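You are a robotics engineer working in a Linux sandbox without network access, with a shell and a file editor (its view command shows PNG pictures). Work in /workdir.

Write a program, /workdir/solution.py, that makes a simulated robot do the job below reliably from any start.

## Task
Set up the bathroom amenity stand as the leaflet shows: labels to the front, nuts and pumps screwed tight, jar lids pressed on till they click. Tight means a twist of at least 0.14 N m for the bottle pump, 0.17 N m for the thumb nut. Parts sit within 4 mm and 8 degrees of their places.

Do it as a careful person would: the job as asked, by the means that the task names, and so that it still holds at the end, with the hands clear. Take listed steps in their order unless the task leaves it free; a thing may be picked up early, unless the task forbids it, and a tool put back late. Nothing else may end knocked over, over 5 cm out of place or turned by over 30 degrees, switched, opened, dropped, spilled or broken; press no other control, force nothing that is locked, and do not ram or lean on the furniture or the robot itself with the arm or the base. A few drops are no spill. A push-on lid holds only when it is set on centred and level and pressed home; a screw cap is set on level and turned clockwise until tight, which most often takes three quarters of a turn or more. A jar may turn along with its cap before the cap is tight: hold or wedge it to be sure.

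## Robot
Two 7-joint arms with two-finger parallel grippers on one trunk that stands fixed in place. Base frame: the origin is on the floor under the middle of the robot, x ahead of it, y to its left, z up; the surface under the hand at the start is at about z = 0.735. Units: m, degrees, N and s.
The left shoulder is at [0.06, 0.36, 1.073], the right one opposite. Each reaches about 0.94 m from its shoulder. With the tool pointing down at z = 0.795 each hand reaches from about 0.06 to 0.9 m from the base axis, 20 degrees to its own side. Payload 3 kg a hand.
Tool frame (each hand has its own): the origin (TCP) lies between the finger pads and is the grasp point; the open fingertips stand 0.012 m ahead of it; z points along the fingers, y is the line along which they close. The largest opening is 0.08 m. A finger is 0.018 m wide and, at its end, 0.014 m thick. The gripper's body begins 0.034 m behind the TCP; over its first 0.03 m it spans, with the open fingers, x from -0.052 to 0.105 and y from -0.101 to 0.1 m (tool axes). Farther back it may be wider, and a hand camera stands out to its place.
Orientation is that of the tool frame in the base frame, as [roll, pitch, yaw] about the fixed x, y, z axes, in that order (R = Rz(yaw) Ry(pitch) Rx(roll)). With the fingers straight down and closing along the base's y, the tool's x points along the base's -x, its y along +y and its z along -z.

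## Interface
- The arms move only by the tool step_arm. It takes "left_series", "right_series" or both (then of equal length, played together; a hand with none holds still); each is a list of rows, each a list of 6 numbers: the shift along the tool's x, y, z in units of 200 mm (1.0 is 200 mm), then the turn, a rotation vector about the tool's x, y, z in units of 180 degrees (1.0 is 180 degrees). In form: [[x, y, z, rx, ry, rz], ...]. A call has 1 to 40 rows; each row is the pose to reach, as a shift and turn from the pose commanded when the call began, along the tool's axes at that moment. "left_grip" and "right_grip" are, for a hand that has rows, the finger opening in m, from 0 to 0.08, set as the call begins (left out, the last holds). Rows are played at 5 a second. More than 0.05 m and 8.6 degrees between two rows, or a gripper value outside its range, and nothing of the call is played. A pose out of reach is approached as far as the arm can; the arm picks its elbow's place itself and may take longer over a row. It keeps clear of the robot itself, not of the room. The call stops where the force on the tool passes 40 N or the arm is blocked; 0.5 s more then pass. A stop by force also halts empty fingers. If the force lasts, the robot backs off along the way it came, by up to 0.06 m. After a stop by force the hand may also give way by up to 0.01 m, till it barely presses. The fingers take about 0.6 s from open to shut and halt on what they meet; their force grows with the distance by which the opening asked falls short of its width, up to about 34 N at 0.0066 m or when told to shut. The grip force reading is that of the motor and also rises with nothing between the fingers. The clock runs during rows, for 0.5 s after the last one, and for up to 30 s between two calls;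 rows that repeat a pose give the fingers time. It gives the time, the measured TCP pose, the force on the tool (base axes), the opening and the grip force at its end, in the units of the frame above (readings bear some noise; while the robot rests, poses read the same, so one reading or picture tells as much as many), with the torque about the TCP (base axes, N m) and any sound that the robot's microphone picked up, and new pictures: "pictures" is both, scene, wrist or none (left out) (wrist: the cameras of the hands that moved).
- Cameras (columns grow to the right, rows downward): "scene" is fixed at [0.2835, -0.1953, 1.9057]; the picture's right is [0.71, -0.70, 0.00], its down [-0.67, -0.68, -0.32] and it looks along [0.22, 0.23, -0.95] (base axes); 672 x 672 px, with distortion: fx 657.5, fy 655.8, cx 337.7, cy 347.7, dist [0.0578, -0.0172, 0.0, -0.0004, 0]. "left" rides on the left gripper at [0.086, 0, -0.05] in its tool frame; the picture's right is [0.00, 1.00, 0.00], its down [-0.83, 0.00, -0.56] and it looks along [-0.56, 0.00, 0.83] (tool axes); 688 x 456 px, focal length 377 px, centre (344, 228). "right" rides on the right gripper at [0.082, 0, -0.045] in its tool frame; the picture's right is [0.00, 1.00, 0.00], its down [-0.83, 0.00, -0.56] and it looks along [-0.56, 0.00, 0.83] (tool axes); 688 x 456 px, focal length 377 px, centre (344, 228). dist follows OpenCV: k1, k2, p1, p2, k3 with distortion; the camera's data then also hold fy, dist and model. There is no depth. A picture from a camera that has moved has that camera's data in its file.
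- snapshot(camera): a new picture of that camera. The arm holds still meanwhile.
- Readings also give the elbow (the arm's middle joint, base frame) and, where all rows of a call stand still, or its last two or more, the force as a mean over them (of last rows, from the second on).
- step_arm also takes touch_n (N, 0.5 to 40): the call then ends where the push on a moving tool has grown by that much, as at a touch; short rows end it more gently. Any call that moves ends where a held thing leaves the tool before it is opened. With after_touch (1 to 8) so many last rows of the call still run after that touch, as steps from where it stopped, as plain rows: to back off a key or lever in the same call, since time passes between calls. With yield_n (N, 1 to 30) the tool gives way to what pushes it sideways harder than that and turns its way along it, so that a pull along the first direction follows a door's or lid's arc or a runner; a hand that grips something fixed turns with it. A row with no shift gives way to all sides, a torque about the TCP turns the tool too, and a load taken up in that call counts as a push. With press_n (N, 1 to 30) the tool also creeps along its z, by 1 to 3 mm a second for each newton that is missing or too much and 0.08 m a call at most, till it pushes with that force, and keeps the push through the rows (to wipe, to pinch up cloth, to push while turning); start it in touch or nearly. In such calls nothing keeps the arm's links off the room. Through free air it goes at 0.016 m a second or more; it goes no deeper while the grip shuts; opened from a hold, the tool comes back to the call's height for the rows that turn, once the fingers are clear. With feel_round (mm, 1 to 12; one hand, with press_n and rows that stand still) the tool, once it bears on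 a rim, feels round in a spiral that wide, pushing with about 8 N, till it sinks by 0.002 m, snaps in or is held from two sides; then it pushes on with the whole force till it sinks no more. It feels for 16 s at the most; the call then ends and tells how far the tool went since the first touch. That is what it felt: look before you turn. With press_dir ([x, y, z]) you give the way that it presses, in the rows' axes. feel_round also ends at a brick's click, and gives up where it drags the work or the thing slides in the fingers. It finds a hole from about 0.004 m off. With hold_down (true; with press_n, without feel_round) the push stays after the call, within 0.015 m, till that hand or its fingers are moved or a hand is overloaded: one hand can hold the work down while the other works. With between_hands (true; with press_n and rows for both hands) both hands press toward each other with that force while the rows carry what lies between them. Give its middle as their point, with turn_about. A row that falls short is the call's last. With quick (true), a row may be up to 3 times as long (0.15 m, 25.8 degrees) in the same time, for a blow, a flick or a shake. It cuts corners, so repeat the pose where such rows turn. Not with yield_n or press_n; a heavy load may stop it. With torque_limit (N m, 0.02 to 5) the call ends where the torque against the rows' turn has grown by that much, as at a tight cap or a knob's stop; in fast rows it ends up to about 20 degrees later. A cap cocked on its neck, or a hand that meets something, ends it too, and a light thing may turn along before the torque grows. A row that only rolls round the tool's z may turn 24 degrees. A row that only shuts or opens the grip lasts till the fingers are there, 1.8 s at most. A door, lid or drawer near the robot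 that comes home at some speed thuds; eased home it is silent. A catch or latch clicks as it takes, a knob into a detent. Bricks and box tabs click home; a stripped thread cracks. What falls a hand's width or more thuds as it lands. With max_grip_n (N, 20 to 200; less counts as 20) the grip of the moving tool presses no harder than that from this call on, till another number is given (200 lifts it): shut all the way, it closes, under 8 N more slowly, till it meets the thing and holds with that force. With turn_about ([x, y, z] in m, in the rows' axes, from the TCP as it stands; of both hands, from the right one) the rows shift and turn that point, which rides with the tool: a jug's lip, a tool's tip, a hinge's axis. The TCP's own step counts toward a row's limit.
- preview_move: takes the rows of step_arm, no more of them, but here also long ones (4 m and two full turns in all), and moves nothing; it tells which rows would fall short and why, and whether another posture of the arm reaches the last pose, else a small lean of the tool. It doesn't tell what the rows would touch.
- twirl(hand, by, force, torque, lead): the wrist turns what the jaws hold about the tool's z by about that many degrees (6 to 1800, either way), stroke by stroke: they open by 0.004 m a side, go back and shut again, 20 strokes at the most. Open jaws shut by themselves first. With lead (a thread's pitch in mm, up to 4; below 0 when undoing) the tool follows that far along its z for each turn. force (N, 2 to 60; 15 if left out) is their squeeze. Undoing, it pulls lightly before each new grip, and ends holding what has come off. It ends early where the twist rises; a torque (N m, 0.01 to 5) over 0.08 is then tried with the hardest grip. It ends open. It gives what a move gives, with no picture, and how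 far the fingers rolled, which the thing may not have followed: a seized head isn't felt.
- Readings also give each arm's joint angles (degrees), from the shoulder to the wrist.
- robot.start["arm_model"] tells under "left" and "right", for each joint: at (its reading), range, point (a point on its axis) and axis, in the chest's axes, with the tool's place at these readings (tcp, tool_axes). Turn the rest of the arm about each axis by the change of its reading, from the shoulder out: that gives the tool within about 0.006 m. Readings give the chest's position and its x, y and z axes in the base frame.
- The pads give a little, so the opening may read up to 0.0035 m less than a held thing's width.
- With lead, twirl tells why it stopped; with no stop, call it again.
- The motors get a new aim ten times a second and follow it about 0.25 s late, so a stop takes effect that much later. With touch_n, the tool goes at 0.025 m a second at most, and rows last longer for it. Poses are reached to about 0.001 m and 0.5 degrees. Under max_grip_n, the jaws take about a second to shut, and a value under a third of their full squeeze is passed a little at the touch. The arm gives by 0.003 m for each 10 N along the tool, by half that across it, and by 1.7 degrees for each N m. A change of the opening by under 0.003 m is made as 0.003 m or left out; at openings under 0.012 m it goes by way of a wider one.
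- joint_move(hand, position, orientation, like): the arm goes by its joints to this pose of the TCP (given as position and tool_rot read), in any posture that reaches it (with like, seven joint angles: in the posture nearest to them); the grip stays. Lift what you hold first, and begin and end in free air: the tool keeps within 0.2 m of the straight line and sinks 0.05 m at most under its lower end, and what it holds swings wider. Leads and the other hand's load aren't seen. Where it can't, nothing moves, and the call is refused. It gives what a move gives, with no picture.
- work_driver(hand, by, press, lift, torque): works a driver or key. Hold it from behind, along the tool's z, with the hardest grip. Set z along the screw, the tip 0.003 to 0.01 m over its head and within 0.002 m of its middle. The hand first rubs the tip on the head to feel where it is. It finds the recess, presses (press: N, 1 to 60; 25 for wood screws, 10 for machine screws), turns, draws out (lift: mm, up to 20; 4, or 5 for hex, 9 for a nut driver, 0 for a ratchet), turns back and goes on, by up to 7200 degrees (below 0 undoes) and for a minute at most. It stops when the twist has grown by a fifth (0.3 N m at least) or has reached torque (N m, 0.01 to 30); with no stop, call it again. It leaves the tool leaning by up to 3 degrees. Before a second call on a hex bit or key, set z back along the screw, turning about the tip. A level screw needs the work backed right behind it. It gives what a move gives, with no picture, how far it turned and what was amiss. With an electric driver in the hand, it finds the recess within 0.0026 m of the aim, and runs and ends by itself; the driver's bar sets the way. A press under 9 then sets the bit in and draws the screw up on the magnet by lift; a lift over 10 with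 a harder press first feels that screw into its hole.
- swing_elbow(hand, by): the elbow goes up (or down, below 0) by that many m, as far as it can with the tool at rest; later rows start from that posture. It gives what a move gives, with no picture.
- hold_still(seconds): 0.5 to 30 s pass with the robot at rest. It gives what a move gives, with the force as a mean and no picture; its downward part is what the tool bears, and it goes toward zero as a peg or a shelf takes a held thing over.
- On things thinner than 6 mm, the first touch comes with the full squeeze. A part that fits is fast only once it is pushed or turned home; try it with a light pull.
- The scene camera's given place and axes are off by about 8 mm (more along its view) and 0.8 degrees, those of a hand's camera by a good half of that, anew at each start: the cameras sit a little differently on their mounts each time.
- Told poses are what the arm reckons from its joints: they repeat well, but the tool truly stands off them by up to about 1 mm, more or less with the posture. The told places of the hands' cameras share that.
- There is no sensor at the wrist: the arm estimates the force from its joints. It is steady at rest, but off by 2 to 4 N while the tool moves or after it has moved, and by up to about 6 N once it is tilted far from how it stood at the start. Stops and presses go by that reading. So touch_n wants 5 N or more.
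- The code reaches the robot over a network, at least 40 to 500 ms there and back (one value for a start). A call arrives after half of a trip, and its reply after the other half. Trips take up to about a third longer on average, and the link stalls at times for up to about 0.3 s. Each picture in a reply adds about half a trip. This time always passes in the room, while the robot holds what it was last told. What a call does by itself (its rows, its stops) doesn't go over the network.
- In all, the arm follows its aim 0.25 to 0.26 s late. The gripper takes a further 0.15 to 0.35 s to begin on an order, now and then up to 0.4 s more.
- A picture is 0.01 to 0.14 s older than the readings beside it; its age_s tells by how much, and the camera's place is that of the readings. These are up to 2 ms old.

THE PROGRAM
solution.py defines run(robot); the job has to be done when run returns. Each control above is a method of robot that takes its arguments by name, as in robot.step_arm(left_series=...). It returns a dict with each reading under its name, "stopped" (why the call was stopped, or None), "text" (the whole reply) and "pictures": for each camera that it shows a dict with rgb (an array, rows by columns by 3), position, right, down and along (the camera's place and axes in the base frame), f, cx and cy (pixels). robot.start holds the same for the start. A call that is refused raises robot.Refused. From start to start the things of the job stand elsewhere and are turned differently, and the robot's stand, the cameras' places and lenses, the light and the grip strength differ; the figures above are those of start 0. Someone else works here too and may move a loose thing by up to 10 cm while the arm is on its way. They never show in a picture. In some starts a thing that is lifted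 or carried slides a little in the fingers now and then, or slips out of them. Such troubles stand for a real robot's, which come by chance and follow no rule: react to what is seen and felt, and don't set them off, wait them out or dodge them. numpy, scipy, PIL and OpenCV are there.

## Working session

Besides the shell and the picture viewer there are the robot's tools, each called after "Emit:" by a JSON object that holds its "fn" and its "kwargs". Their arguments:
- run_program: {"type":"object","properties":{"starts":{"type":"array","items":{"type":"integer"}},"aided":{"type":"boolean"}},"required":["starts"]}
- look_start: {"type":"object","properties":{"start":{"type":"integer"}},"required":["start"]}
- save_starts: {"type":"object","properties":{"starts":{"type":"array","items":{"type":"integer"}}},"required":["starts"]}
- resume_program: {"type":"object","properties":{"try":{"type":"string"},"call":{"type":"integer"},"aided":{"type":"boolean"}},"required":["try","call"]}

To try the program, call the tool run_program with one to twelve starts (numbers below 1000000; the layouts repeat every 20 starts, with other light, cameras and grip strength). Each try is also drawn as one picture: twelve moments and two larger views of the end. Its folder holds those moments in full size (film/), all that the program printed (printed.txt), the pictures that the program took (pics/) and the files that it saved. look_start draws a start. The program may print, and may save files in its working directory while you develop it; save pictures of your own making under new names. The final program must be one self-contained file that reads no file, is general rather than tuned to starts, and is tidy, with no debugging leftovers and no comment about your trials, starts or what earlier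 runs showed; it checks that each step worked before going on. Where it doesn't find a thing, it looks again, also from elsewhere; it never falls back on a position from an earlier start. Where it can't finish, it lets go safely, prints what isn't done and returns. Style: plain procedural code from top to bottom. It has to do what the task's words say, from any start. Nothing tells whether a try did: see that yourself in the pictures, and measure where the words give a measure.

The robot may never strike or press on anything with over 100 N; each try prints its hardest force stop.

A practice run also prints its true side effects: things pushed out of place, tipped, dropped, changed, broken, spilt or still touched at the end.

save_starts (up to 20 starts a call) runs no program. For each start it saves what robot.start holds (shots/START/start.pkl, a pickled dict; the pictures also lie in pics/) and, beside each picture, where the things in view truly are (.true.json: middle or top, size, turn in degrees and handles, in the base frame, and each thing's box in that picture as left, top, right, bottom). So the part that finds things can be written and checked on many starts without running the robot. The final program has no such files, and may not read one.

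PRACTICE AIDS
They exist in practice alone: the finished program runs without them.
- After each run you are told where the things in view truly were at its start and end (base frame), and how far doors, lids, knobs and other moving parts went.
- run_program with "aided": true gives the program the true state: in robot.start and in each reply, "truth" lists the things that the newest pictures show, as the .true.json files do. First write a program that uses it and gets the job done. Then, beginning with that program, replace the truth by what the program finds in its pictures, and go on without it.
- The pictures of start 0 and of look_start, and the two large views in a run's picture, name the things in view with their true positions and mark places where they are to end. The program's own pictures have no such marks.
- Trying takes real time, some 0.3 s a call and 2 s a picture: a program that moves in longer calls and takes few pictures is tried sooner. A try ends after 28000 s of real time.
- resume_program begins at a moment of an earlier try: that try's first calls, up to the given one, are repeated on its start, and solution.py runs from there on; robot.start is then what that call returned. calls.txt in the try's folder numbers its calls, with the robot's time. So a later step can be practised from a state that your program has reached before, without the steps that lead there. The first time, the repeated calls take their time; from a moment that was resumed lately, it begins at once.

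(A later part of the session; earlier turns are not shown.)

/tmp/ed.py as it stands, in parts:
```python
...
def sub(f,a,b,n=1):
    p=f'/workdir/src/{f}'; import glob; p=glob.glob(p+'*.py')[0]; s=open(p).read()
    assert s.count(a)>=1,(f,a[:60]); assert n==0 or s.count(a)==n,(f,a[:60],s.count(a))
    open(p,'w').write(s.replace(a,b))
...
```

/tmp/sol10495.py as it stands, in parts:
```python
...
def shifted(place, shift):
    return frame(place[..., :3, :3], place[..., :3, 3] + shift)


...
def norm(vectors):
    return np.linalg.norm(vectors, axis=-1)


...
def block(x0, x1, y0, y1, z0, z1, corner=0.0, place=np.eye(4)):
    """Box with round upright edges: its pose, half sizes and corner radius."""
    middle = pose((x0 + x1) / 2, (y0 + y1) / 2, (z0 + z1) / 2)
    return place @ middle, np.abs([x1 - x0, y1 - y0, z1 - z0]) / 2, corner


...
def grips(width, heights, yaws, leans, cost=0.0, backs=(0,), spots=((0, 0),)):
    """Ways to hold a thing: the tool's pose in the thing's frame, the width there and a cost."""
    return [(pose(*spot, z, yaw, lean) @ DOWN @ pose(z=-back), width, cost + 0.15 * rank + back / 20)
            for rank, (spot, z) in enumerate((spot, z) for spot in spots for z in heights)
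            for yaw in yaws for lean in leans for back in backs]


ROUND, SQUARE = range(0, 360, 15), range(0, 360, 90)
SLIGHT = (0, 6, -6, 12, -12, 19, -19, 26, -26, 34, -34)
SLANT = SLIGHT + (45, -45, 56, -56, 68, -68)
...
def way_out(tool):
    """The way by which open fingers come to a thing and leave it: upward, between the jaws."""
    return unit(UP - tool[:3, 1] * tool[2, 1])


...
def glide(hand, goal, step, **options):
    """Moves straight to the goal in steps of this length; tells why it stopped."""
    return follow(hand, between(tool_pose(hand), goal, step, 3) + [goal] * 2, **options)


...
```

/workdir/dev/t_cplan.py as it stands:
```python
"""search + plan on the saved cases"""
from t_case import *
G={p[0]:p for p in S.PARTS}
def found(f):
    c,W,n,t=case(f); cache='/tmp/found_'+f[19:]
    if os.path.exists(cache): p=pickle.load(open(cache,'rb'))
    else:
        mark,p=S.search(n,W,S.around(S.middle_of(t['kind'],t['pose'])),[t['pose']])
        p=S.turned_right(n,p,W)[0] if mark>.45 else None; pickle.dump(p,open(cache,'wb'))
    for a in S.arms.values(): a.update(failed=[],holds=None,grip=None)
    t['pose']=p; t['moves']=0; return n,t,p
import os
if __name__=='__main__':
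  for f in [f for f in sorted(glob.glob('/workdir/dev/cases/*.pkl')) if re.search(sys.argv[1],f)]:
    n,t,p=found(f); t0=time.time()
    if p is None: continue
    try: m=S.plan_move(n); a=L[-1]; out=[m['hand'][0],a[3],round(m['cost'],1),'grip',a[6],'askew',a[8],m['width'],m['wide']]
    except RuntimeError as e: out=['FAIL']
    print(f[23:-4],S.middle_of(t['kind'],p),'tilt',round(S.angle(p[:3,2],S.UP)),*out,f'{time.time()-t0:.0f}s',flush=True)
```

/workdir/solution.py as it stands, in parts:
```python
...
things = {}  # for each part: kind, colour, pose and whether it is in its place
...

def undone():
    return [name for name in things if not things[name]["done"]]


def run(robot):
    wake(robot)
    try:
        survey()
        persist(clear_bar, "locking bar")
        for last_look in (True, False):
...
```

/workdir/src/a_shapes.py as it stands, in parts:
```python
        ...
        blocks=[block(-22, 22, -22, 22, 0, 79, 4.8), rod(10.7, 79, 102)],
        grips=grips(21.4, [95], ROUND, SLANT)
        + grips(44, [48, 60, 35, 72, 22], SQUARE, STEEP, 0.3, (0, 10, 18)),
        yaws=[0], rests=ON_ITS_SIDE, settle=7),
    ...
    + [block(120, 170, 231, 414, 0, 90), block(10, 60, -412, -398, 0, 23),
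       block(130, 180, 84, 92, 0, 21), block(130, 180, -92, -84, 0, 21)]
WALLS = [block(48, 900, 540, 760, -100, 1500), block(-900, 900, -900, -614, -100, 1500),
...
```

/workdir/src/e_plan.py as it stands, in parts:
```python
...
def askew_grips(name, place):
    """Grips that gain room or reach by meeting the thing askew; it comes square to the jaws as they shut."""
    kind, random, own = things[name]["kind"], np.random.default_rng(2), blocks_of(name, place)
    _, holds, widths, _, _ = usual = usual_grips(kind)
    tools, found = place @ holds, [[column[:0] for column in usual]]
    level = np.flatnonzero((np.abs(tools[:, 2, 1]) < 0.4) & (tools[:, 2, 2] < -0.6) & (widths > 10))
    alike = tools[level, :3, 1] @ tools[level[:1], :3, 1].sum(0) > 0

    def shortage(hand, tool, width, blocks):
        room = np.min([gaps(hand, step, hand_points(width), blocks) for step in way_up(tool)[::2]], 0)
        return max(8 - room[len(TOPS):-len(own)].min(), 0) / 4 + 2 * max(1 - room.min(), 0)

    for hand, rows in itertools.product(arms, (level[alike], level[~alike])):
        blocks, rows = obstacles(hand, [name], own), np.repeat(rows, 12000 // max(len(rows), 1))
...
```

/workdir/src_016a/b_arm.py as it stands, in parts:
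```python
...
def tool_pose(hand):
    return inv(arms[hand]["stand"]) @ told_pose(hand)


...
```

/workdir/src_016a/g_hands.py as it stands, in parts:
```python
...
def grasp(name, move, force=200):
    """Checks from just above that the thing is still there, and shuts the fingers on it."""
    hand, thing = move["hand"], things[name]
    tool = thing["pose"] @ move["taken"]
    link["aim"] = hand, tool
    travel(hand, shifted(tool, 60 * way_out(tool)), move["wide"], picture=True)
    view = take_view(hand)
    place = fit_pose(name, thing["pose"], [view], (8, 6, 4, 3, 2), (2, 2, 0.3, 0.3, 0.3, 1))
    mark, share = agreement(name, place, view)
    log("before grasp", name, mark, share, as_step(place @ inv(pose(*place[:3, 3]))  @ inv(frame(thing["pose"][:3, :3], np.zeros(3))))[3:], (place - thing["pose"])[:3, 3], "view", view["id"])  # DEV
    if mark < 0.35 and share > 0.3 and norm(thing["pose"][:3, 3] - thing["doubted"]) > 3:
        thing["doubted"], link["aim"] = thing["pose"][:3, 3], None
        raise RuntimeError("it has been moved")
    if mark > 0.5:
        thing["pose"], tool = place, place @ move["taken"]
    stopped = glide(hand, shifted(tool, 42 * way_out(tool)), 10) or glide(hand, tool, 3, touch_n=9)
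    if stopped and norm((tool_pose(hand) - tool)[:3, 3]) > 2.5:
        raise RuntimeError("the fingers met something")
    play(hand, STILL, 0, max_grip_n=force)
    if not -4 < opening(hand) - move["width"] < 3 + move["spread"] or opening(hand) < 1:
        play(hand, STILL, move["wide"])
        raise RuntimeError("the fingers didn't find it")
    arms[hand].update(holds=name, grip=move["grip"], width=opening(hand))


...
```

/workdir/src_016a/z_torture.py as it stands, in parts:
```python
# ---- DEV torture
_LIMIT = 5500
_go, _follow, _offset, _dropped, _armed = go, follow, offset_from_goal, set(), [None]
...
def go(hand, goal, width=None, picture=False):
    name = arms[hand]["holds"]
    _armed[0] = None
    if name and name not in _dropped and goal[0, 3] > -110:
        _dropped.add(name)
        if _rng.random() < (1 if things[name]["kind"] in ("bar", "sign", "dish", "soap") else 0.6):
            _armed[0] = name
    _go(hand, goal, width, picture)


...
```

View /tmp/a.png

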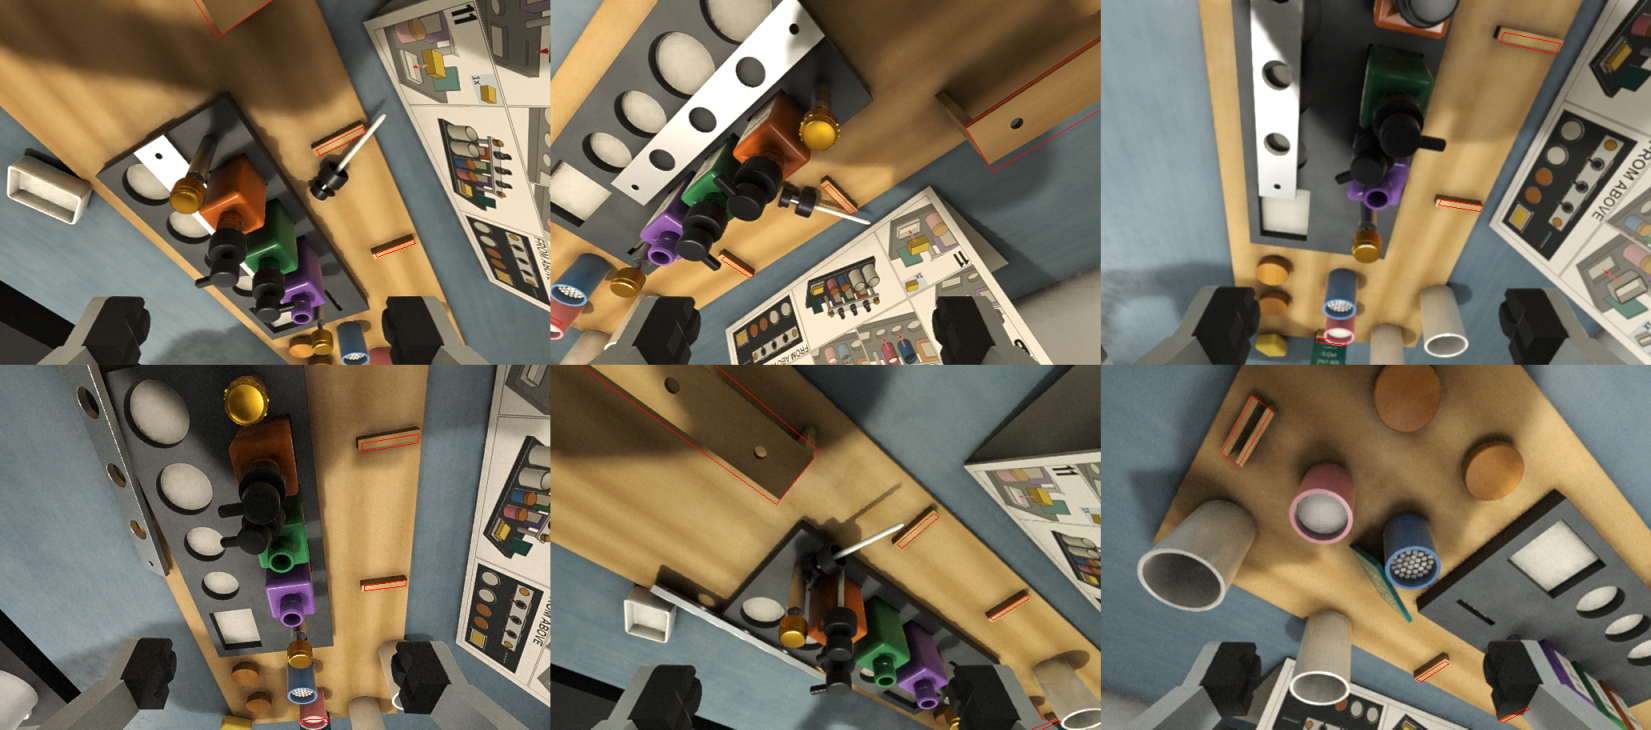

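```bash
cd /workdir; ls; ls tries* 2>/dev/null | tail -12; f=$(find . -path '*015*168*' -name log.txt | head -1); echo $f; grep -n "fingers met" -B9 $f | grep -v '^[0-9]*-  e ' | cut -c1-250 | head -64
```

```text
__pycache__
dev
pics
runs
shots
solution.py
src
src_012
src_013
src_014
src_015
src_016a
start0
./runs/015_start168/log.txt
185-way up shampoo bottle [np.float64(0.9), np.float64(0.81)] [1.59 1.09]
186-located shampoo bottle 0.9 True 2 [ 14.61 367.71  30.7  -42.91 -82.38 -42.91] views [36, 37]
187-offset shampoo bottle 262.48 13.795 102.32
188-plan shampoo bottle left relay 6.558 grip [ 0.  0. 95.  0. 56.  0.] askew [ 0. -0.  0.] 21.4 31.4 39.4 to [-170.    340.53    0.      0.      0.      0.  ]
189-  c113 l t317.0 n12 w31.4  [-39.1 445.  171.3] [ 0.32 -0.46 -0.83] W 31.0 F [-1.1, -0.9, 2.2] q [-4, 10, 6, 136, 66, 28, -112] model 28 -99  
190-  c114 l t318.6 n4 wNone  [-40.5 445.7  89.7] [ 0.32 -0.46 -0.83] W 31.0 F [-3.1, -0.8, 3.0] q [-6, 22, 8, 132, 79, 24, -127] model 25 -111  
191-before grasp shampoo bottle 0.807 1.0 [-0.04 -0.04  0.17] [ 0.76 -0.72 -0.08] view 38
192-  c115 l t320.2 n4 wNone  [-39.3 444.7  72.2] [ 0.32 -0.46 -0.83] W 31.0 F [-2.8, -0.1, 3.8] q [-6, 25, 9, 130, 82, 23, -130] model 24 -114  
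193-  c116 l t322.4 n16 wNone {'touch_n': 9} [-39.7 444.5  57.7] [ 0.32 -0.46 -0.83] W 31.0 F [-2.4, -0.3, 4.1] q [-6, 27, 9, 129, 84, 23, -133] model 24 -116 stopped in row 8 (left hand): the force on the tool changed by as much as was asked; the co
194:TROUBLE shampoo bottle the fingers met something True
--
702-way up left thumb nut [np.float64(1.01), np.float64(0.72)] [1.01 0.12]
703-located left thumb nut 1.045 True 2 [ 17.02 224.78   9.03   0.    -0.   -21.72] views [115, 116]
704-offset left thumb nut 73.327 -96.971 0.004
705-plan left thumb nut left final 0.0 grip [ 0.   0.  14.5  0.   0.   0. ] askew [0. 0. 0.] 23.0 41.0 41.0 to [ 45.  157.  112.4   0.    0.   45. ]
706-  c400 l t1297.3 n3 w41.0  [ 17.2 225.  164.7] [-0.  0. -1.] W 40.6 F [0.5, -1.2, 1.4] q [21, 28, 2, 105, -1, 47, 2] model 47 2  
707-  c401 l t1298.7 n4 wNone  [ 17.4 225.   84. ] [-0.  0. -1.] W 40.6 F [0.2, -1.1, -0.1] q [22, 37, 2, 105, -2, 38, 3] model 38 2  
708-before grasp left thumb nut 0.797 1.0 [-0.02  0.02  0.01] [-0.2   0.1   0.02] view 117
709-  c402 l t1300.3 n4 wNone  [ 16.8 224.4  65.5] [ 0. -0. -1.] W 40.6 F [0.1, -1.2, 1.5] q [21, 39, 2, 105, -2, 36, 3] model 36 1  
710-  c403 l t1302.7 n16 wNone {'touch_n': 9} [ 16.8 224.4  48.8] [ 0.   -0.01 -1.  ] W 40.6 F [1.0, -0.7, 0.9] q [21, 41, 2, 104, -2, 35, 2] model 35 1 stopped in row 9 (left hand): the force on the tool changed by as much as was asked; the commande
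711:TROUBLE left thumb nut the fingers met something True
--
723-  c410 l t1321.3 n22 wNone  [-206.4  478.5  328.8] [ 0.    0.01 -1.  ] W 79.7 F [0.5, -1.0, 0.9] q [4, -32, -3, 151, -2, 61, 3] model 61 1  
724-  c411 l t1322.4 n2 wNone  [-206.2  480.9  327.6] [-0.01  0.   -1.  ] W 79.7 F [-1.1, -2.0, 0.9] q [4, -31, -3, 150, -2, 61, 2] model 61 0  
725-  c412 r t1326.8 n19 w41.0  [  5.5 202.3 178.4] [-0.  0. -1.] W 40.8 F [-0.8, -0.7, 2.3] q [25, 44, 17, 79, -13, 59, -105] model 58 112  
726-  c413 r t1327.8 n1 w41.0  [ 16.9 224.3 169.6] [ 0. -0. -1.] W 40.8 F [-0.8, -0.8, 2.3] q [26, 49, 18, 71, -15, 62, -111] model 61 118  
728-  c414 r t1330.6 n4 wNone  [ 17.  224.5  82.8] [-0. -0. -1.] W 40.8 F [-0.4, -0.8, 2.0] q [36, 56, 3, 70, -3, 54, -117] model 54 119  
729-before grasp left thumb nut 0.884 1.0 [ 0.04 -0.   -0.02] [ 0.41 -0.53  0.05] view 120
730-  c415 r t1332.2 n4 wNone  [ 17.2 224.7  66.1] [ 0.01  0.   -1.  ] W 40.8 F [-1.0, 0.2, 2.3] q [36, 57, 3, 70, -3, 52, -117] model 52 118  
731-  c416 r t1334.7 n17 wNone {'touch_n': 9} [ 16.8 224.8  49.4] [ 0.  0. -1.] W 40.8 F [-0.4, 0.0, 2.6] q [36, 59, 3, 69, -3, 52, -117] model 51 119 stopped in row 9 (right hand): the force on the tool changed by as much as was asked; the commanded
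732:TROUBLE left thumb nut the fingers met something True
--
1065-located body lotion pump 0.907 True 2 [139.72  60.63  23.95 -25.57 -94.53  69.09] views [190, 191]
1066-offset body lotion pump 126.356 -83.047 90.0
1067-plan body lotion pump right relay 12.016 grip [  1.    -1.73   8.    90.73 -52.38  90.73] askew [-0.  0. -0.] 30 48 48 to [-224.59   51.75   14.99  -64.24  -64.24   23.51]
1068-  c629 r t1931.3 n7 w48  [132.3  57.5 170.4] [ 0. -0. -1.] W 48.0 F [0.0, -0.5, 2.3] q [17, 52, 10, 64, -9, 64, -183] model 64 187  
1070-  c630 r t1933.8 n4 wNone  [132.4  57.2  85.4] [ 0. -0. -1.] W 48.0 F [-0.1, -0.6, 1.6] q [20, 59, 4, 64, -4, 57, -186] model 57 187  
1071-before grasp body lotion pump 0.866 0.954 [ 0.02 -0.02 -0.52] [-0.2   0.01  0.02] view 192
1072-  c631 r t1935.4 n4 wNone  [133.   56.2  68.4] [ 0. -0. -1.] W 48.0 F [0.9, 0.3, 2.4] q [22, 61, 2, 63, -2, 56, -186] model 56 186  
1073-  c632 r t1939.2 n17 wNone {'touch_n': 9} [132.2  56.6  33.3] [ 0.  0. -1.] W 48.0 F [-0.6, -0.7, 1.5] q [21, 65, 2, 61, -3, 54, -186] model 54 187 stopped in row 15 (right hand): the force on the tool changed by as much as was asked; the comman
1074:TROUBLE body lotion pump the fingers met something True
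--
1084-offset body lotion pump 126.283 -83.105 89.998
1085-plan body lotion pump right relay 18.713 grip [  1.    -1.73   8.    90.73 -52.38  90.73] askew [-0.  0. -0.] 30 48 48 to [-224.59   51.75   14.99  -64.24  -64.24   23.51]
1086-  c639 r t1964.3 n22 w48  [129.8  52.7 175. ] [-0.02 -0.   -1.  ] W 48.0 F [0.3, -0.6, 0.9] q [12, 52, 17, 64, -15, 66, -174] model 65 180  
1087-  c640 r t1965.1 n1 w48  [133.   56.1 175.4] [ 0.   -0.01 -1.  ] W 48.0 F [-0.8, -0.3, 0.8] q [12, 53, 18, 63, -16, 66, -180] model 65 187  
1089-  c641 r t1967.8 n4 wNone  [132.5  57.   85.7] [ 0. -0. -1.] W 48.0 F [-0.2, -0.2, 0.7] q [21, 59, 3, 64, -4, 57, -186] model 57 187  
1090-before grasp body lotion pump 0.802 0.945 [ 0.02 -0.03 -0.82] [0.11 0.36 0.02] view 195
1091-  c642 r t1969.5 n4 wNone  [132.6  56.8  68.2] [-0.  0. -1.] W 48.0 F [-1.1, -1.0, 1.9] q [21, 61, 3, 63, -3, 56, -185] model 56 187  
1092-  c643 r t1973.2 n17 wNone {'touch_n': 9} [133.4  58.   33.6] [-0.  0. -1.] W 48.0 F [0.4, -1.6, 1.6] q [20, 65, 4, 60, -4, 55, -185] model 55 186 stopped in row 15 (right hand): the force on the tool changed by as much as was asked; the command
1093:TROUBLE body lotion pump the fingers met something True
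--
1103-offset body lotion pump 126.353 -83.088 89.997
1104-plan body lotion pump right relay 25.063 grip [  1.    -1.73   8.    90.73 -52.38  90.73] askew [-0.  0. -0.] 30 48 48 to [-224.59   51.75   14.99  -64.24  -64.24   23.51]
1105-  c650 r t2023.2 n22 w48  [131.   52.  175.7] [-0.01 -0.01 -1.  ] W 48.0 F [-1.4, 0.2, 2.0] q [10, 53, 20, 64, -18, 67, -173] model 65 180  
1106-  c651 r t2024.0 n1 w48  [132.3  56.8 174.4] [-0.  0. -1.] W 48.0 F [-0.5, -1.5, 1.8] q [10, 54, 22, 63, -19, 67, -179] model 65 187  
1108-  c652 r t2027.0 n4 wNone  [132.3  57.1  85.8] [ 0.  0. -1.] W 48.0 F [0.3, -0.9, 1.0] q [20, 59, 5, 64, -5, 57, -185] model 57 187  
1109-before grasp body lotion pump 0.855 0.954 [ 0.01 -0.02 -0.85] [-0.14  0.3   0.03] view 198
1110-  c653 r t2028.6 n4 wNone  [132.8  56.8  67.7] [-0.  0. -1.] W 48.0 F [-0.5, -0.3, 1.0] q [20, 61, 5, 63, -5, 56, -184] model 56 187  
1111-  c654 r t2032.1 n16 wNone {'touch_n': 9} [132.5  57.1  33.4] [-0.  0. -1.] W 48.0 F [-0.6, -0.6, 1.5] q [20, 65, 5, 61, -5, 54, -184] model 54 187 stopped in row 14 (right hand): the force on the tool changed by as much as was asked; the comman
1112:TROUBLE body lotion pump the fingers met something True
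--
1158-  c684 r t2153.0 n6 wNone  [ 46.4 -27.4 215.9] [-0.37  0.74 -0.56] W 29.0 F [0.4, -2.2, 2.5] q [7, 40, -3, 85, 52, 87, -130] model 85 123  
1159-  c685 r t2155.8 n11 wNone {'touch_n': 7} [ 45.8 -27.1 202.6] [-0.36  0.74 -0.56] W 29.0 F [0.6, -2.4, 2.0] q [7, 40, -2, 86, 52, 85, -130] model 84 124  
```

```bash
cd /workdir/dev; export OMP_NUM_THREADS=1; cat > /tmp/e5.py <<'EOF'
import sys; sys.path.insert(0,'/workdir/dev')
from ed import *
sub('a','block(130, 180, 84, 92, 0, 21), block(130, 180, -92, -84, 0, 21)]','block(123, 185, 80, 96, 0, 21), block(123, 185, -96, -80, 0, 21)]')
sub('a','''grips=grips(21.4, [95], ROUND, SLANT)
''','''grips=grips(21.4, [95], ROUND, SLIGHT) + grips(21.4, [97], ROUND, SLANT[len(SLIGHT):])
''')
sub('e','(widths > 10))','(widths > 4))')
sub('g','''    stopped = glide(hand, shifted(tool, 42 * way_out(tool)), 10) or glide(hand, tool, 3, touch_n=9)
    if stopped and norm((tool_pose(hand) - tool)[:3, 3]) > 2.5:
        raise RuntimeError("the fingers met something")
''','''    for wide in (None, min(move["width"] + move["spread"] + 5, 80)):
        stopped = glide(hand, shifted(tool, 42 * way_out(tool)), 10, width=wide) or glide(hand, tool, 3, touch_n=9)
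        if not stopped or norm((tool_pose(hand) - tool)[:3, 3]) < 2.5:
            break
    else:
        raise RuntimeError("the fingers met something")
''')
EOF
python3 /tmp/e5.py; sed -n 140,200p ../src/b_arm.py; python3 t_cplan.py '169_251|168_151|164_202'
```

```text
    log_call(hand, steps, width, options)  # DEV
    return link["reply"]["stopped"]


def follow(hand, path, width=None, picture=False, **options):
    """Moves through these poses, in as many calls as it takes; tells why it stopped."""
    for _ in range(len(path) // 12 + 4):
        if not path:
            return None
        start = tool_pose(hand)
        path = between(start, path[0], 48, 8.4) + path[1:]
        steps = [as_step(inv(start) @ place) for place in path[:40]]
        count = next((i for i, step in enumerate(steps) if norm(step[3:]) > 150), len(steps))
        path = path[count:]
        if picture and not path:
            options["pictures"] = "wrist"
        stopped = play(hand, steps[:count], width, **options)
        if stopped:
            return stopped
    return "the arm doesn't follow" if path else None


def roll(hand, degrees, shift=(0, 0, 0), rate=23.5, **options):
    """Turns the tool about its own axis, clockwise as seen from behind, and shifts it along its axes."""
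    count = max(1, int(np.ceil(abs(degrees) / rate)))
    return play(hand, np.arange(1, count + 1)[:, None] / count * np.r_[shift, 0, 0, degrees], **options)


def square_elbow(hand):
    """Brings an elbow that has drifted sideways back up, in small swings that leave the tool in place."""
    for _ in range(6):
        joints, arm = np.array(reading(hand, "joint angles")), posture(hand, tool_pose(hand))
        if abs(joints[2]) < 10:
            break
        sign = 1 if hand == "left" else -1
        square = np.array([joints[0] + joints[2] * np.cos(np.radians(joints[1])), joints[1], 0, joints[3],
                           sign * arm["wring"], joints[5], sign * arm["roll"]])
        like = joints + (square - joints) * min(1, 20 / abs(joints[2]))
        link["reply"] = link["robot"].joint_move(hand=hand, position=reading(hand, "position"),
                                                 orientation=reading(hand, "tool_rot"), like=like.tolist())
        log_elbow(hand, joints, square)  # DEV
        if abs(reading(hand, "joint angles")[2] - joints[2]) < 3:
            break


def between(start, goal, shift=45.0, turn=8.0, laps=0):
    """Even steps from start to goal; laps adds whole turns about the vertical."""
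    change = Rotation.from_matrix(goal[:3, :3] @ start[:3, :3].T)
    quaternion = change.as_quat(canonical=True)
    yaw = np.degrees(2 * np.arctan2(quaternion[2], quaternion[3])) + 360 * laps
    tip = (Rotation.from_rotvec(-yaw * UP, degrees=True) * change).as_rotvec(degrees=True)
    way = goal[:3, 3] - start[:3, 3]
    count = int(max(1, np.ceil(norm(way) / shift), np.ceil((abs(yaw) + norm(tip)) / turn)))
    parts = np.arange(1, count + 1)[:, None] / count
    turns = Rotation.from_rotvec(parts * yaw * UP, degrees=True) \
        * Rotation.from_rotvec(parts * tip, degrees=True)
    return list(frame(turns.as_matrix() @ start[:3, :3], start[:3, 3] + parts * way))


def swing(hand, start, goal):
    """Steps from start to goal that turn the way the last joint allows, or None."""
164_202_sign [  -4. -230.   38.] tilt 137 r relay 19.9 grip [-15.   0.  35.  -0. -96.   0.] askew [-1. -0. -1.] 55.0 73.72081373089694 20s
168_151_pump [123.  52.  24.] tilt 90 r relay 15.8 grip [  6. -10.  13.  89. -51.  92.] askew [ 3. -0. 18.] 30.0 54.35883110207037 24s
169_251_sign [  73. -247.   34.] tilt 90 FAIL 1s
```

```bash
cd /workdir/dev; export OMP_NUM_THREADS=1; cat > /tmp/e6.py <<'EOF'
import sys; sys.path.insert(0,'/workdir/dev')
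from ed import *
sub('e','''    level = np.flatnonzero((np.abs(tools[:, 2, 1]) < 0.4) & (tools[:, 2, 2] < -0.6) & (widths > 4))
''','''    slopes_up = np.where((tools[:, 2, 2] < -0.6) & (widths > 4), np.abs(tools[:, 2, 1]), 1)
    level = np.flatnonzero(slopes_up < np.clip(slopes_up.min() + 0.1, 0.3, 0.8))
'''.replace('slopes_up','slant'))
sub('g','''        stopped = glide(hand, shifted(tool, 42 * way_out(tool)), 10, width=wide) or glide(hand, tool, 3, touch_n=9)
''','''        stopped = glide(hand, shifted(tool, 42 * way_out(tool)), 10, width=wide) \\
            or glide(hand, tool, 3, touch_n=9)
''')
s=open('/workdir/src/z_torture.py').read()
s=s.replace('_LIMIT = 5500','_LIMIT = 3100').replace('(1 if things[name]["kind"] in ("bar", "sign", "dish", "soap") else 0.6)','dict(bar=1, pump=0.6, sign=0.7, lid=0.9).get(things[name]["kind"], 0)')
s+='''

def undone():
    return [name for name in things if not things[name]["done"] and things[name]["kind"] not in ("mug", "dish", "soap")]


def inspect():
    pass
'''
open('/workdir/src/z_torture.py','w').write(s)
EOF
python3 /tmp/e6.py; (python3 t_cplan.py '169_251' > /tmp/c1.txt & python3 t_flow.py 8 > /tmp/c2.txt 2>&1; wait); cat /tmp/c1.txt; tail -5 /tmp/c2.txt; cd ../src; cat [a-h]_*.py z_dev.py z_torture.py > ../solution.py; python3 -m py_compile ../solution.py
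```

```text
169_251_sign [  73. -247.   34.] tilt 90 r relay 21.0 grip [ -0. -23.  63.  48. -48.  80.] askew [-1. -3. -7.] 4.8 23.35416090749136 9s
8 [ 637. -120.] cpu 35 sim 1678: locking bar right relay 1.3; body lotion bottle left relay 12.4; body lotion bottle right relay 8.2; right thumb nut left relay 1.4; The stand is set up.
```

Emit:
{"fn": "run_program", "kwargs": {"starts": [180,183,184,189,191,192], "aided": true}}

```text
start 180: the program ran to its end; ended at 1952 s after 750 calls; force stops 0; side effects: none; picture: runs/016_start180/film.png
truly, at the start (base frame, m): tooth mug middle [0.724, -0.26, 0.783], turned 33.0 degrees; tooth mug middle [0.731, -0.362, 0.783], turned -169.0 degrees; cotton bud jar middle [0.622, -0.275, 0.77], turned -90.0 degrees; cotton pad jar middle [0.622, -0.353, 0.77], turned -90.0 degrees; soap dish middle [0.429, 0.22, 0.752], turned 155.0 degrees; small sign middle [0.62, -0.425, 0.781], turned 0.0 degrees; shampoo bottle middle [0.771, 0.441, 0.79], turned 147.0 degrees; shower gel bottle middle [0.592, 0.34, 0.795], turned -126.0 degrees; body lotion bottle middle [0.578, 0.245, 0.795], turned -76.0 degrees; locking bar middle [0.74, -0.02, 0.76], turned -90.0 degrees; soap bar middle [0.52, -0.466, 0.753], turned -8.0 degrees; bottle pump middle [0.725, 0.365, 0.807], turned -90.0 degrees; bottle pump middle [0.725, 0.303, 0.807], turned -90.0 degrees; bottle pump middle [0.725, 0.241, 0.807], turned -90.0 degrees; thumb nut middle [0.53, 0.38, 0.752], turned -90.0 degrees; thumb nut middle [0.53, 0.325, 0.752], turned -90.0 degrees
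truly, at the end (base frame, m): tooth mug middle [0.724, -0.26, 0.783], turned 33.0 degrees; tooth mug middle [0.731, -0.362, 0.783], turned -169.0 degrees; cotton bud jar middle [0.542, -0.008, 0.778], turned -70.0 degrees; cotton pad jar middle [0.54, -0.07, 0.778], turned -98.0 degrees; soap dish middle [0.428, 0.22, 0.752], turned 155.0 degrees; small sign middle [0.632, -0.159, 0.789], turned -90.0 degrees; shampoo bottle middle [0.631, 0.086, 0.803], turned -90.0 degrees; shower gel bottle middle [0.631, 0.022, 0.803], turned -91.0 degrees; body lotion bottle middle [0.631, -0.043, 0.803], turned -92.0 degrees; locking bar middle [0.632, 0.022, 0.837], turned 90.0 degrees; soap bar middle [0.52, -0.467, 0.753], turned -7.0 degrees; bottle pump middle [0.628, 0.09, 0.833], turned -135.0 degrees; bottle pump middle [0.636, 0.022, 0.832], turned 81.0 degrees; bottle pump middle [0.632, -0.038, 0.833], turned 178.0 degrees; thumb nut middle [0.631, 0.137, 0.855], turned 151.0 degrees; thumb nut middle [0.631, -0.093, 0.855], turned 150.0 degrees
The stand is set up.

start 183: the program ran to its end; ended at 2069 s after 802 calls; force stops 0; side effects: none; picture: runs/016_start183/film.png
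truly, at the start (base frame, m): tooth mug middle [0.855, -0.337, 0.783], turned 160.0 degrees; tooth mug middle [0.802, -0.441, 0.783], turned -128.0 degrees; cotton bud jar middle [0.722, -0.325, 0.77], turned -90.0 degrees; cotton pad jar middle [0.707, -0.417, 0.77], turned -118.0 degrees; soap dish middle [0.516, 0.149, 0.747], turned -114.0 degrees; small sign middle [0.72, -0.475, 0.781], turned 0.0 degrees; shampoo bottle middle [0.677, 0.315, 0.795], turned -87.0 degrees; shower gel bottle middle [0.747, 0.245, 0.795], turned 167.0 degrees; body lotion bottle middle [0.732, 0.172, 0.795], turned -90.0 degrees; locking bar middle [0.84, -0.07, 0.76], turned -90.0 degrees; soap bar middle [0.597, -0.506, 0.756], turned 83.0 degrees; bottle pump middle [0.825, 0.315, 0.807], turned -90.0 degrees; bottle pump middle [0.825, 0.253, 0.807], turned -90.0 degrees; bottle pump middle [0.825, 0.191, 0.807], turned -90.0 degrees; thumb nut middle [0.621, 0.319, 0.752], turned 115.0 degrees; thumb nut middle [0.63, 0.275, 0.752], turned -90.0 degrees
truly, at the end (base frame, m): tooth mug middle [0.855, -0.337, 0.783], turned 160.0 degrees; tooth mug middle [0.802, -0.441, 0.783], turned -128.0 degrees; cotton bud jar middle [0.641, -0.058, 0.778], turned -14.0 degrees; cotton pad jar middle [0.641, -0.12, 0.778], turned -70.0 degrees; small sign middle [0.731, -0.208, 0.789], turned -90.0 degrees; shampoo bottle middle [0.731, 0.037, 0.803], turned -90.0 degrees; shower gel bottle middle [0.731, -0.027, 0.803], turned -90.0 degrees; body lotion bottle middle [0.73, -0.093, 0.803], turned -91.0 degrees; locking bar middle [0.731, -0.028, 0.837], turned -90.0 degrees; soap bar middle [0.597, -0.506, 0.756], turned 84.0 degrees; bottle pump middle [0.728, 0.033, 0.833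], turned -37.0 degrees; bottle pump middle [0.731, -0.022, 0.833], turned 177.0 degrees; bottle pump middle [0.727, -0.09, 0.833], turned -132.0 degrees; thumb nut middle [0.731, 0.087, 0.855], turned -26.0 degrees; thumb nut middle [0.731, -0.143, 0.855], turned 87.0 degrees; jar lid middle [0.641, -0.058, 0.806], turned -69.0 degrees
gave up locking bar the locking bar can't be brought into its place (it isn't to be seen)
The stand is set up.

start 184: the program ran to its end; ended at 1748 s after 630 calls; force stops 0; side effects: none; picture: runs/016_start184/film.png
truly, at the start (base frame, m): tooth mug middle [0.768, -0.29, 0.783], turned 106.0 degrees; tooth mug middle [0.712, -0.403, 0.783], turned -110.0 degrees; cotton bud jar middle [0.622, -0.275, 0.77], turned -90.0 degrees; cotton pad jar middle [0.629, -0.341, 0.77], turned 100.0 degrees; soap dish middle [0.53, 0.245, 0.756], turned -90.0 degrees; small sign middle [0.62, -0.425, 0.781], turned 0.0 degrees; shampoo bottle middle [0.655, 0.404, 0.795], turned 91.0 degrees; shower gel bottle middle [0.627, 0.323, 0.795], turned -64.0 degrees; body lotion bottle middle [0.599, 0.228, 0.795], turned 91.0 degrees; locking bar middle [0.74, -0.02, 0.76], turned -90.0 degrees; soap bar middle [0.521, -0.462, 0.755], turned 114.0 degrees; bottle pump middle [0.725, 0.365, 0.807], turned -90.0 degrees; bottle pump middle [0.725, 0.303, 0.807], turned -90.0 degrees; bottle pump middle [0.725, 0.241, 0.807], turned -90.0 degrees; thumb nut middle [0.541, 0.391, 0.752], turned -56.0 degrees; thumb nut middle [0.53, 0.325, 0.752], turned -90.0 degrees
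truly, at the end (base frame, m): tooth mug middle [0.768, -0.29, 0.783], turned 106.0 degrees; tooth mug middle [0.712, -0.403, 0.783], turned -110.0 degrees; cotton bud jar middle [0.543, -0.008, 0.778], turned 176.0 degrees; cotton pad jar middle [0.542, -0.07, 0.778], turned -165.0 degrees; soap dish middle [0.53, 0.245, 0.756], turned -90.0 degrees; small sign middle [0.632, -0.158, 0.789], turned -91.0 degrees; shampoo bottle middle [0.632, 0.087, 0.803], turned -92.0 degrees; shower gel bottle middle [0.633, 0.022, 0.803], turned -91.0 degrees; body lotion bottle middle [0.632, -0.043, 0.803], turned -92.0 degrees; locking bar middle [0.632, 0.022, 0.837], turned -90.0 degrees; soap bar middle [0.521, -0.462, 0.755], turned 113.0 degrees; bottle pump middle [0.627, 0.088, 0.833], turned -99.0 degrees; bottle pump middle [0.633, 0.027, 0.833], turned 177.0 degrees; bottle pump middle [0.637, -0.044, 0.832], turned 82.0 degrees; thumb nut middle [0.632, 0.137, 0.855], turned -173.0 degrees; thumb nut middle [0.632, -0.093, 0.855], turned 149.0 degrees
The stand is set up.

start 189: the program ran to its end; ended at 1733 s after 627 calls; force stops 0; side effects: none; picture: runs/016_start189/film.png
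truly, at the start (base frame, m): tooth mug middle [0.763, -0.355, 0.783], turned 98.0 degrees; tooth mug middle [0.711, -0.504, 0.783], turned -86.0 degrees; cotton bud jar middle [0.614, -0.371, 0.77], turned 90.0 degrees; cotton pad jar middle [0.622, -0.453, 0.77], turned -90.0 degrees; soap dish middle [0.462, 0.135, 0.756], turned 82.0 degrees; small sign middle [0.62, -0.525, 0.781], turned 0.0 degrees; shampoo bottle middle [0.601, 0.303, 0.795], turned -133.0 degrees; shower gel bottle middle [0.632, 0.196, 0.795], turned -90.0 degrees; body lotion bottle middle [0.568, 0.165, 0.795], turned 76.0 degrees; locking bar middle [0.74, -0.12, 0.76], turned -90.0 degrees; soap bar middle [0.469, -0.524, 0.757], turned 150.0 degrees; bottle pump middle [0.725, 0.265, 0.807], turned -90.0 degrees; bottle pump middle [0.725, 0.203, 0.807], turned -90.0 degrees; bottle pump middle [0.725, 0.141, 0.807], turned -90.0 degrees; thumb nut middle [0.53, 0.28, 0.752], turned -90.0 degrees; thumb nut middle [0.53, 0.225, 0.752], turned -90.0 degrees
truly, at the end (base frame, m): tooth mug middle [0.763, -0.355, 0.783], turned 98.0 degrees; tooth mug middle [0.711, -0.504, 0.783], turned -86.0 degrees; cotton bud jar middle [0.542, -0.108, 0.778], turned 3.0 degrees; cotton pad jar middle [0.542, -0.17, 0.778], turned -25.0 degrees; soap dish middle [0.46, 0.135, 0.755], turned 83.0 degrees; small sign middle [0.632, -0.258, 0.789], turned 90.0 degrees; shampoo bottle middle [0.632, -0.012, 0.803], turned -90.0 degrees; shower gel bottle middle [0.631, -0.077, 0.803], turned -91.0 degrees; body lotion bottle middle [0.632, -0.143, 0.803], turned -92.0 degrees; locking bar middle [0.633, -0.078, 0.837], turned -90.0 degrees; soap bar middle [0.469, -0.524, 0.757], turned 150.0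 degrees; bottle pump middle [0.637, -0.012, 0.832], turned 91.0 degrees; bottle pump middle [0.636, -0.078, 0.832], turned 82.0 degrees; bottle pump middle [0.633, -0.138, 0.833], turned 169.0 degrees; thumb nut middle [0.632, 0.037, 0.855], turned 35.0 degrees; thumb nut middle [0.632, -0.193, 0.855], turned 106.0 degrees
The stand is set up.

start 191: the program ran to its end; ended at 1852 s after 664 calls; force stops 0; side effects: none; picture: runs/016_start191/film.png
truly, at the start (base frame, m): tooth mug middle [0.707, -0.437, 0.783], turned -6.0 degrees; tooth mug middle [0.687, -0.672, 0.762], turned 162.0 degrees; cotton bud jar middle [0.622, -0.425, 0.77], turned -90.0 degrees; cotton pad jar middle [0.622, -0.503, 0.77], turned -90.0 degrees; soap dish middle [0.434, 0.082, 0.752], turned -163.0 degrees; small sign middle [0.62, -0.575, 0.781], turned 0.0 degrees; shampoo bottle middle [0.622, 0.25, 0.795], turned 25.0 degrees; shower gel bottle middle [0.657, 0.147, 0.795], turned -19.0 degrees; body lotion bottle middle [0.602, 0.061, 0.795], turned 148.0 degrees; locking bar middle [0.74, -0.17, 0.76], turned -90.0 degrees; soap bar middle [0.495, -0.616, 0.754], turned -77.0 degrees; bottle pump middle [0.725, 0.215, 0.807], turned -90.0 degrees; bottle pump middle [0.725, 0.153, 0.807], turned -90.0 degrees; bottle pump middle [0.725, 0.091, 0.807], turned -90.0 degrees; thumb nut middle [0.53, 0.23, 0.752], turned -90.0 degrees; thumb nut middle [0.53, 0.175, 0.752], turned -90.0 degrees
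truly, at the end (base frame, m): tooth mug middle [0.707, -0.437, 0.783], turned -6.0 degrees; tooth mug middle [0.687, -0.672, 0.762], turned 162.0 degrees; cotton bud jar middle [0.542, -0.159, 0.778], turned -111.0 degrees; cotton pad jar middle [0.543, -0.22, 0.778], turned -76.0 degrees; soap dish middle [0.434, 0.082, 0.752], turned -163.0 degrees; small sign middle [0.631, -0.307, 0.789], turned 90.0 degrees; shampoo bottle middle [0.632, -0.063, 0.803], turned -91.0 degrees; shower gel bottle middle [0.632, -0.128, 0.803], turned -90.0 degrees; body lotion bottle middle [0.632, -0.192, 0.803], turned -91.0 degrees; locking bar middle [0.633, -0.128, 0.837], turned -90.0 degrees; soap bar middle [0.495, -0.617, 0.754], turned -78.0 degrees; bottle pump middle [0.633, -0.058, 0.833], turned 174.0 degrees; bottle pump middle [0.633, -0.123, 0.833], turned 169.0 degrees; bottle pump middle [0.633, -0.188, 0.833], turned 169.0 degrees; thumb nut middle [0.632, -0.013, 0.855], turned 144.0 degrees; thumb nut middle [0.631, -0.243, 0.855], turned 26.0 degrees
The stand is set up.

start 192: the program ran to its end; ended at 2082 s after 783 calls; force stops 0; side effects: none; picture: runs/016_start192/film.png
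truly, at the start (base frame, m): tooth mug middle [0.743, -0.211, 0.783], turned 22.0 degrees; tooth mug middle [0.808, -0.312, 0.783], turned 92.0 degrees; cotton bud jar middle [0.672, -0.225, 0.77], turned -90.0 degrees; cotton pad jar middle [0.672, -0.303, 0.77], turned -90.0 degrees; soap dish middle [0.499, 0.24, 0.753], turned -92.0 degrees; small sign middle [0.67, -0.375, 0.781], turned 0.0 degrees; shampoo bottle middle [0.644, 0.266, 0.795], turned -162.0 degrees; shower gel bottle middle [0.651, 0.36, 0.795], turned 1.0 degrees; body lotion bottle middle [0.712, 0.262, 0.795], turned -96.0 degrees; locking bar middle [0.79, 0.03, 0.76], turned -90.0 degrees; soap bar middle [0.527, -0.389, 0.757], turned -3.0 degrees; bottle pump middle [0.775, 0.415, 0.807], turned -90.0 degrees; bottle pump middle [0.775, 0.353, 0.807], turned -90.0 degrees; bottle pump middle [0.775, 0.291, 0.807], turned -90.0 degrees; thumb nut middle [0.58, 0.43, 0.752], turned -90.0 degrees; thumb nut middle [0.58, 0.375, 0.752], turned -90.0 degrees
truly, at the end (base frame, m): tooth mug middle [0.743, -0.211, 0.783], turned 22.0 degrees; tooth mug middle [0.808, -0.312, 0.783], turned 92.0 degrees; cotton bud jar middle [0.591, 0.042, 0.778], turned -120.0 degrees; cotton pad jar middle [0.591, -0.02, 0.778], turned -153.0 degrees; soap dish middle [0.499, 0.24, 0.753], turned -91.0 degrees; small sign middle [0.682, -0.108, 0.789], turned -91.0 degrees; shampoo bottle middle [0.681, 0.137, 0.803], turned -92.0 degrees; shower gel bottle middle [0.681, 0.071, 0.803], turned -90.0 degrees; body lotion bottle middle [0.682, 0.007, 0.803], turned -90.0 degrees; locking bar middle [0.682, 0.073, 0.837], turned 90.0 degrees; soap bar middle [0.527, -0.389, 0.757], turned -3.0 degrees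; bottle pump middle [0.686, 0.136, 0.832], turned 82.0 degrees; bottle pump middle [0.681, 0.076, 0.833], turned -175.0 degrees; bottle pump middle [0.843, 0.149, 0.748], turned 9.0 degrees; thumb nut middle [0.681, 0.187, 0.855], turned 105.0 degrees; thumb nut middle [0.681, -0.043, 0.855], turned -158.0 degrees
gave up body lotion pump the body lotion pump can't be brought into its place (no grip has room)
The stand is set up.
```

```bash
cd /workdir; for s in 180 183 184 189 191 192; do echo "== $s"; grep -E "^(DROP|TROUBLE|GAVE|plan|located|real)" runs/016_start$s/log.txt | awk '/^DROP/{n=7} /^TROUBLE|^GAVE/{if(n<2)n=2} n>0{print;n--}' | grep -v "dropped for a test" | sed -E 's/views \[.*//; s/askew.*to \[/ to [/; s/ +/ /g; s/(-?[0-9]+)\.[0-9]{0,2}( |\])/\1\2/g' | cut -c1-140 | awk '/^DROP/||/^TROUBLE/||/^GAVE/||/relay/||/None/||/bar/{print}' ; done
```

```text
== 180
TROUBLE locking bar it can't be lifted True
located locking bar 1.104 True 2 [-204 40 -0 -0 -0 -0] 
DROP locking bar [-17 41 146 0 0 -0]
located locking bar 0.978 True 2 [-49 42 27 -0 0 -0 ] 
plan locking bar left relay 9 grip [ 0 32 14 0 0 0 ] to [-170 0 0 -0 0 180 ]
located locking bar 1.052 True 2 [-169 1 -0 0 0 -179] 
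plan locking bar right final 1 grip [ 0 0 14 4 4 -89] to [ 45 42 98 0 0 180]
located locking bar 0 True 2 [45 42 97 -0 0 0] 
TROUBLE right thumb nut it has been moved True
DROP shampoo pump [116 305 220 0 -0 -1]
plan shampoo pump left relay 21.044 grip [ -0 -8 -0 89 -89 53] to [-224 49 14 -52 -90 90]
plan shampoo pump left relay 12.357 grip [ -1 -1 12 46 -80 46] to [-220 -70 14 -25 94 -69]
TROUBLE shampoo pump no free way for the left hand True
TROUBLE in recover no free way for the left hand
TROUBLE in recover no free way for the left hand
DROP sign [ 38 -316 93 -0 0 119]
DROP blue jar's lid [ -54 -121 122 0 0 123]
DROP pink jar's lid [ -50 -146 96 -0 0 165]
== 183
DROP locking bar [ 45 41 146 0 0 0]
located locking bar 0.287 False 3 None 
TROUBLE locking bar it isn't to be seen True
TROUBLE locking bar it isn't to be seen True
TROUBLE locking bar it isn't to be seen True
GAVE UP locking bar the locking bar can't be brought into its place (it isn't to be seen)
DROP shampoo pump [ 81 207 220 0 -0 -2]
plan shampoo pump left relay 8.145 grip [ 0 1 11 -77 -77 -63] to [-264 102 14 80 -46 -46]
TROUBLE shampoo pump the fingers are caught True
DROP shower gel pump [109 222 246 -0 0 -0]
plan shower gel pump left relay 8.957 grip [ 0 1 11 -52 90 43] to [-264 102 14 64 -64 -23]
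plan shower gel pump left relay 10.371 grip [ 1 3 18 -46 -26 -112] to [145 323 90 0 0 60]
DROP sign [ 38 -359 92 -0 -0 105]
plan sign right relay 5.911 grip [ 0 0 62 0 -6 0] to [ 35 -405 9 0 0 90]
DROP blue jar's lid [ -58 -224 122 0 0 98]
DROP pink jar's lid [ -51 -195 96 -0 0 65]
== 184
DROP locking bar [-38 55 146 0 0 0]
located locking bar 1.118 True 2 [ -65 58 27 0 -0 -179] 
plan locking bar right relay 8.255 grip [ -0 -4 11 3 3 -89] to [-170 41 2 0 -0 180 ]
located locking bar 0.982 True 2 [-169 41 -0 0 0 179] 
plan locking bar left final 0.776 grip [ 0 0 13 0 0 90 ] to [ 45 42 98 0 0 180]
located locking bar 0.747 True 2 [ 45 41 97 -0 0 -179] 
DROP shampoo pump [122 325 221 0 -0 -0]
plan shampoo pump left relay 15.488 grip [ 5 -9 8 86 -49 93] to [-257 -39 14 -90 52 -90]
DROP sign [ 43 -171 93 0 0 168]
plan sign right relay 19.128 grip [ 0 20 68 -48 48 80] to [-205 77 29 91 7 -7]
plan sign left relay 11.259 grip [-13 0 66 -0 -56 0 ] to [-205 0 0 0 0 -120 ]
DROP blue jar's lid [ -61 -232 122 -0 -0 29]
== 189
DROP locking bar [-36 76 146 0 0 -0]
located locking bar 1.008 True 2 [-60 86 27 -0 0 -0] 
plan locking bar left relay 8 grip [ 0 32 14 0 0 0 ] to [-170 17 0 0 0 0 ]
located locking bar 0.988 True 2 [-170 17 -0 -0 0 -0] 
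plan locking bar left final 0.675 grip [ 0 0 13 -0 -0 -90 ] to [45 42 98 0 0 0]
located locking bar 0.734 True 2 [46 42 97 0 0 0] 
TROUBLE left thumb nut it has been moved True
DROP shower gel pump [135 302 246 -0 0 0]
plan shower gel pump left relay 7.303 grip [ 1 -1 12 90 -52 90] to [-222 17 14 -90 52 -90]
plan shower gel pump left relay 12.725 grip [ -0 -4 11 77 77 -63] to [-231 82 14 -87 -23 23]
DROP blue jar's lid [ -53 -110 123 -0 -0 -52]
TROUBLE blue jar's lid no grip has room True
DROP pink jar's lid [-45 -70 97 0 0 164]
== 191
DROP locking bar [ 45 42 146 -0 0 0]
located locking bar 1.117 True 2 [-9 54 27 0 0 1 ] 
located locking bar 1.023 True 2 [-9 54 27 -0 0 0] 
plan locking bar right relay 10.185 grip [ 0 32 14 0 0 180 ] to [-280 268 0 0 0 0 ]
located locking bar 1.027 True 2 [-279 269 0 0 0 -0 ] 
plan locking bar left final 1.449 grip [ 0 0 13 -0 -0 -90 ] to [45 42 98 0 0 0]
DROP shampoo pump [100 265 220 0 0 -1]
plan shampoo pump left relay 16.228 grip [ -10 0 9 -150 0 98] to [-196 404 14 90 52 -90]
plan shampoo pump left relay 14.211 grip [ -4 0 11 -0 -101 -0 ] to [-224 99 14 -110 29 110 ]
DROP blue jar's lid [-48 -44 122 -0 -0 -97]
DROP pink jar's lid [ -55 -215 97 -0 0 31]
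== 192
DROP locking bar [ 9 26 147 0 -0 0]
located locking bar 1.036 True 2 [ -16 16 27 0 0 -179] 
plan locking bar right relay 12.956 grip [ 5 32 16 27 -0 177] to [-240 -9 0 0 -0 0 ]
TROUBLE locking bar the fingers met something True
located locking bar 1.107 True 2 [ -17 17 27 0 0 -179] 
plan locking bar left relay 14.493 grip [ 5 32 16 27 -0 177] to [-240 -9 0 0 -0 0 ]
DROP body lotion pump [ 59 16 245 -0 -0 -3 ]
located body lotion pump 0.365 False 3 None 
TROUBLE body lotion pump no grip has room True
TROUBLE body lotion pump no grip has room True
TROUBLE body lotion pump no grip has room True
TROUBLE body lotion pump no grip has room True
TROUBLE body lotion pump no grip has room True
TROUBLE body lotion pump no grip has room True
TROUBLE body lotion pump no grip has room True
TROUBLE body lotion pump no grip has room True
GAVE UP body lotion pump the body lotion pump can't be brought into its place (no grip has room)
DROP sign [ 45 -138 94 0 0 179]
DROP blue jar's lid [-49 -47 98 0 -0 97]
plan blue jar's lid left relay 12.854 grip [ 0 0 -8 -177 23 9 ] to [-205 -9 17 0 -180 0 ]
plan blue jar's lid right relay 15.408 grip [ 0 0 1 -0 -174 -0] to [-205 -9 17 -90 155 -0 ]
DROP pink jar's lid [ -49 -194 122 -0 0 -43]
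```

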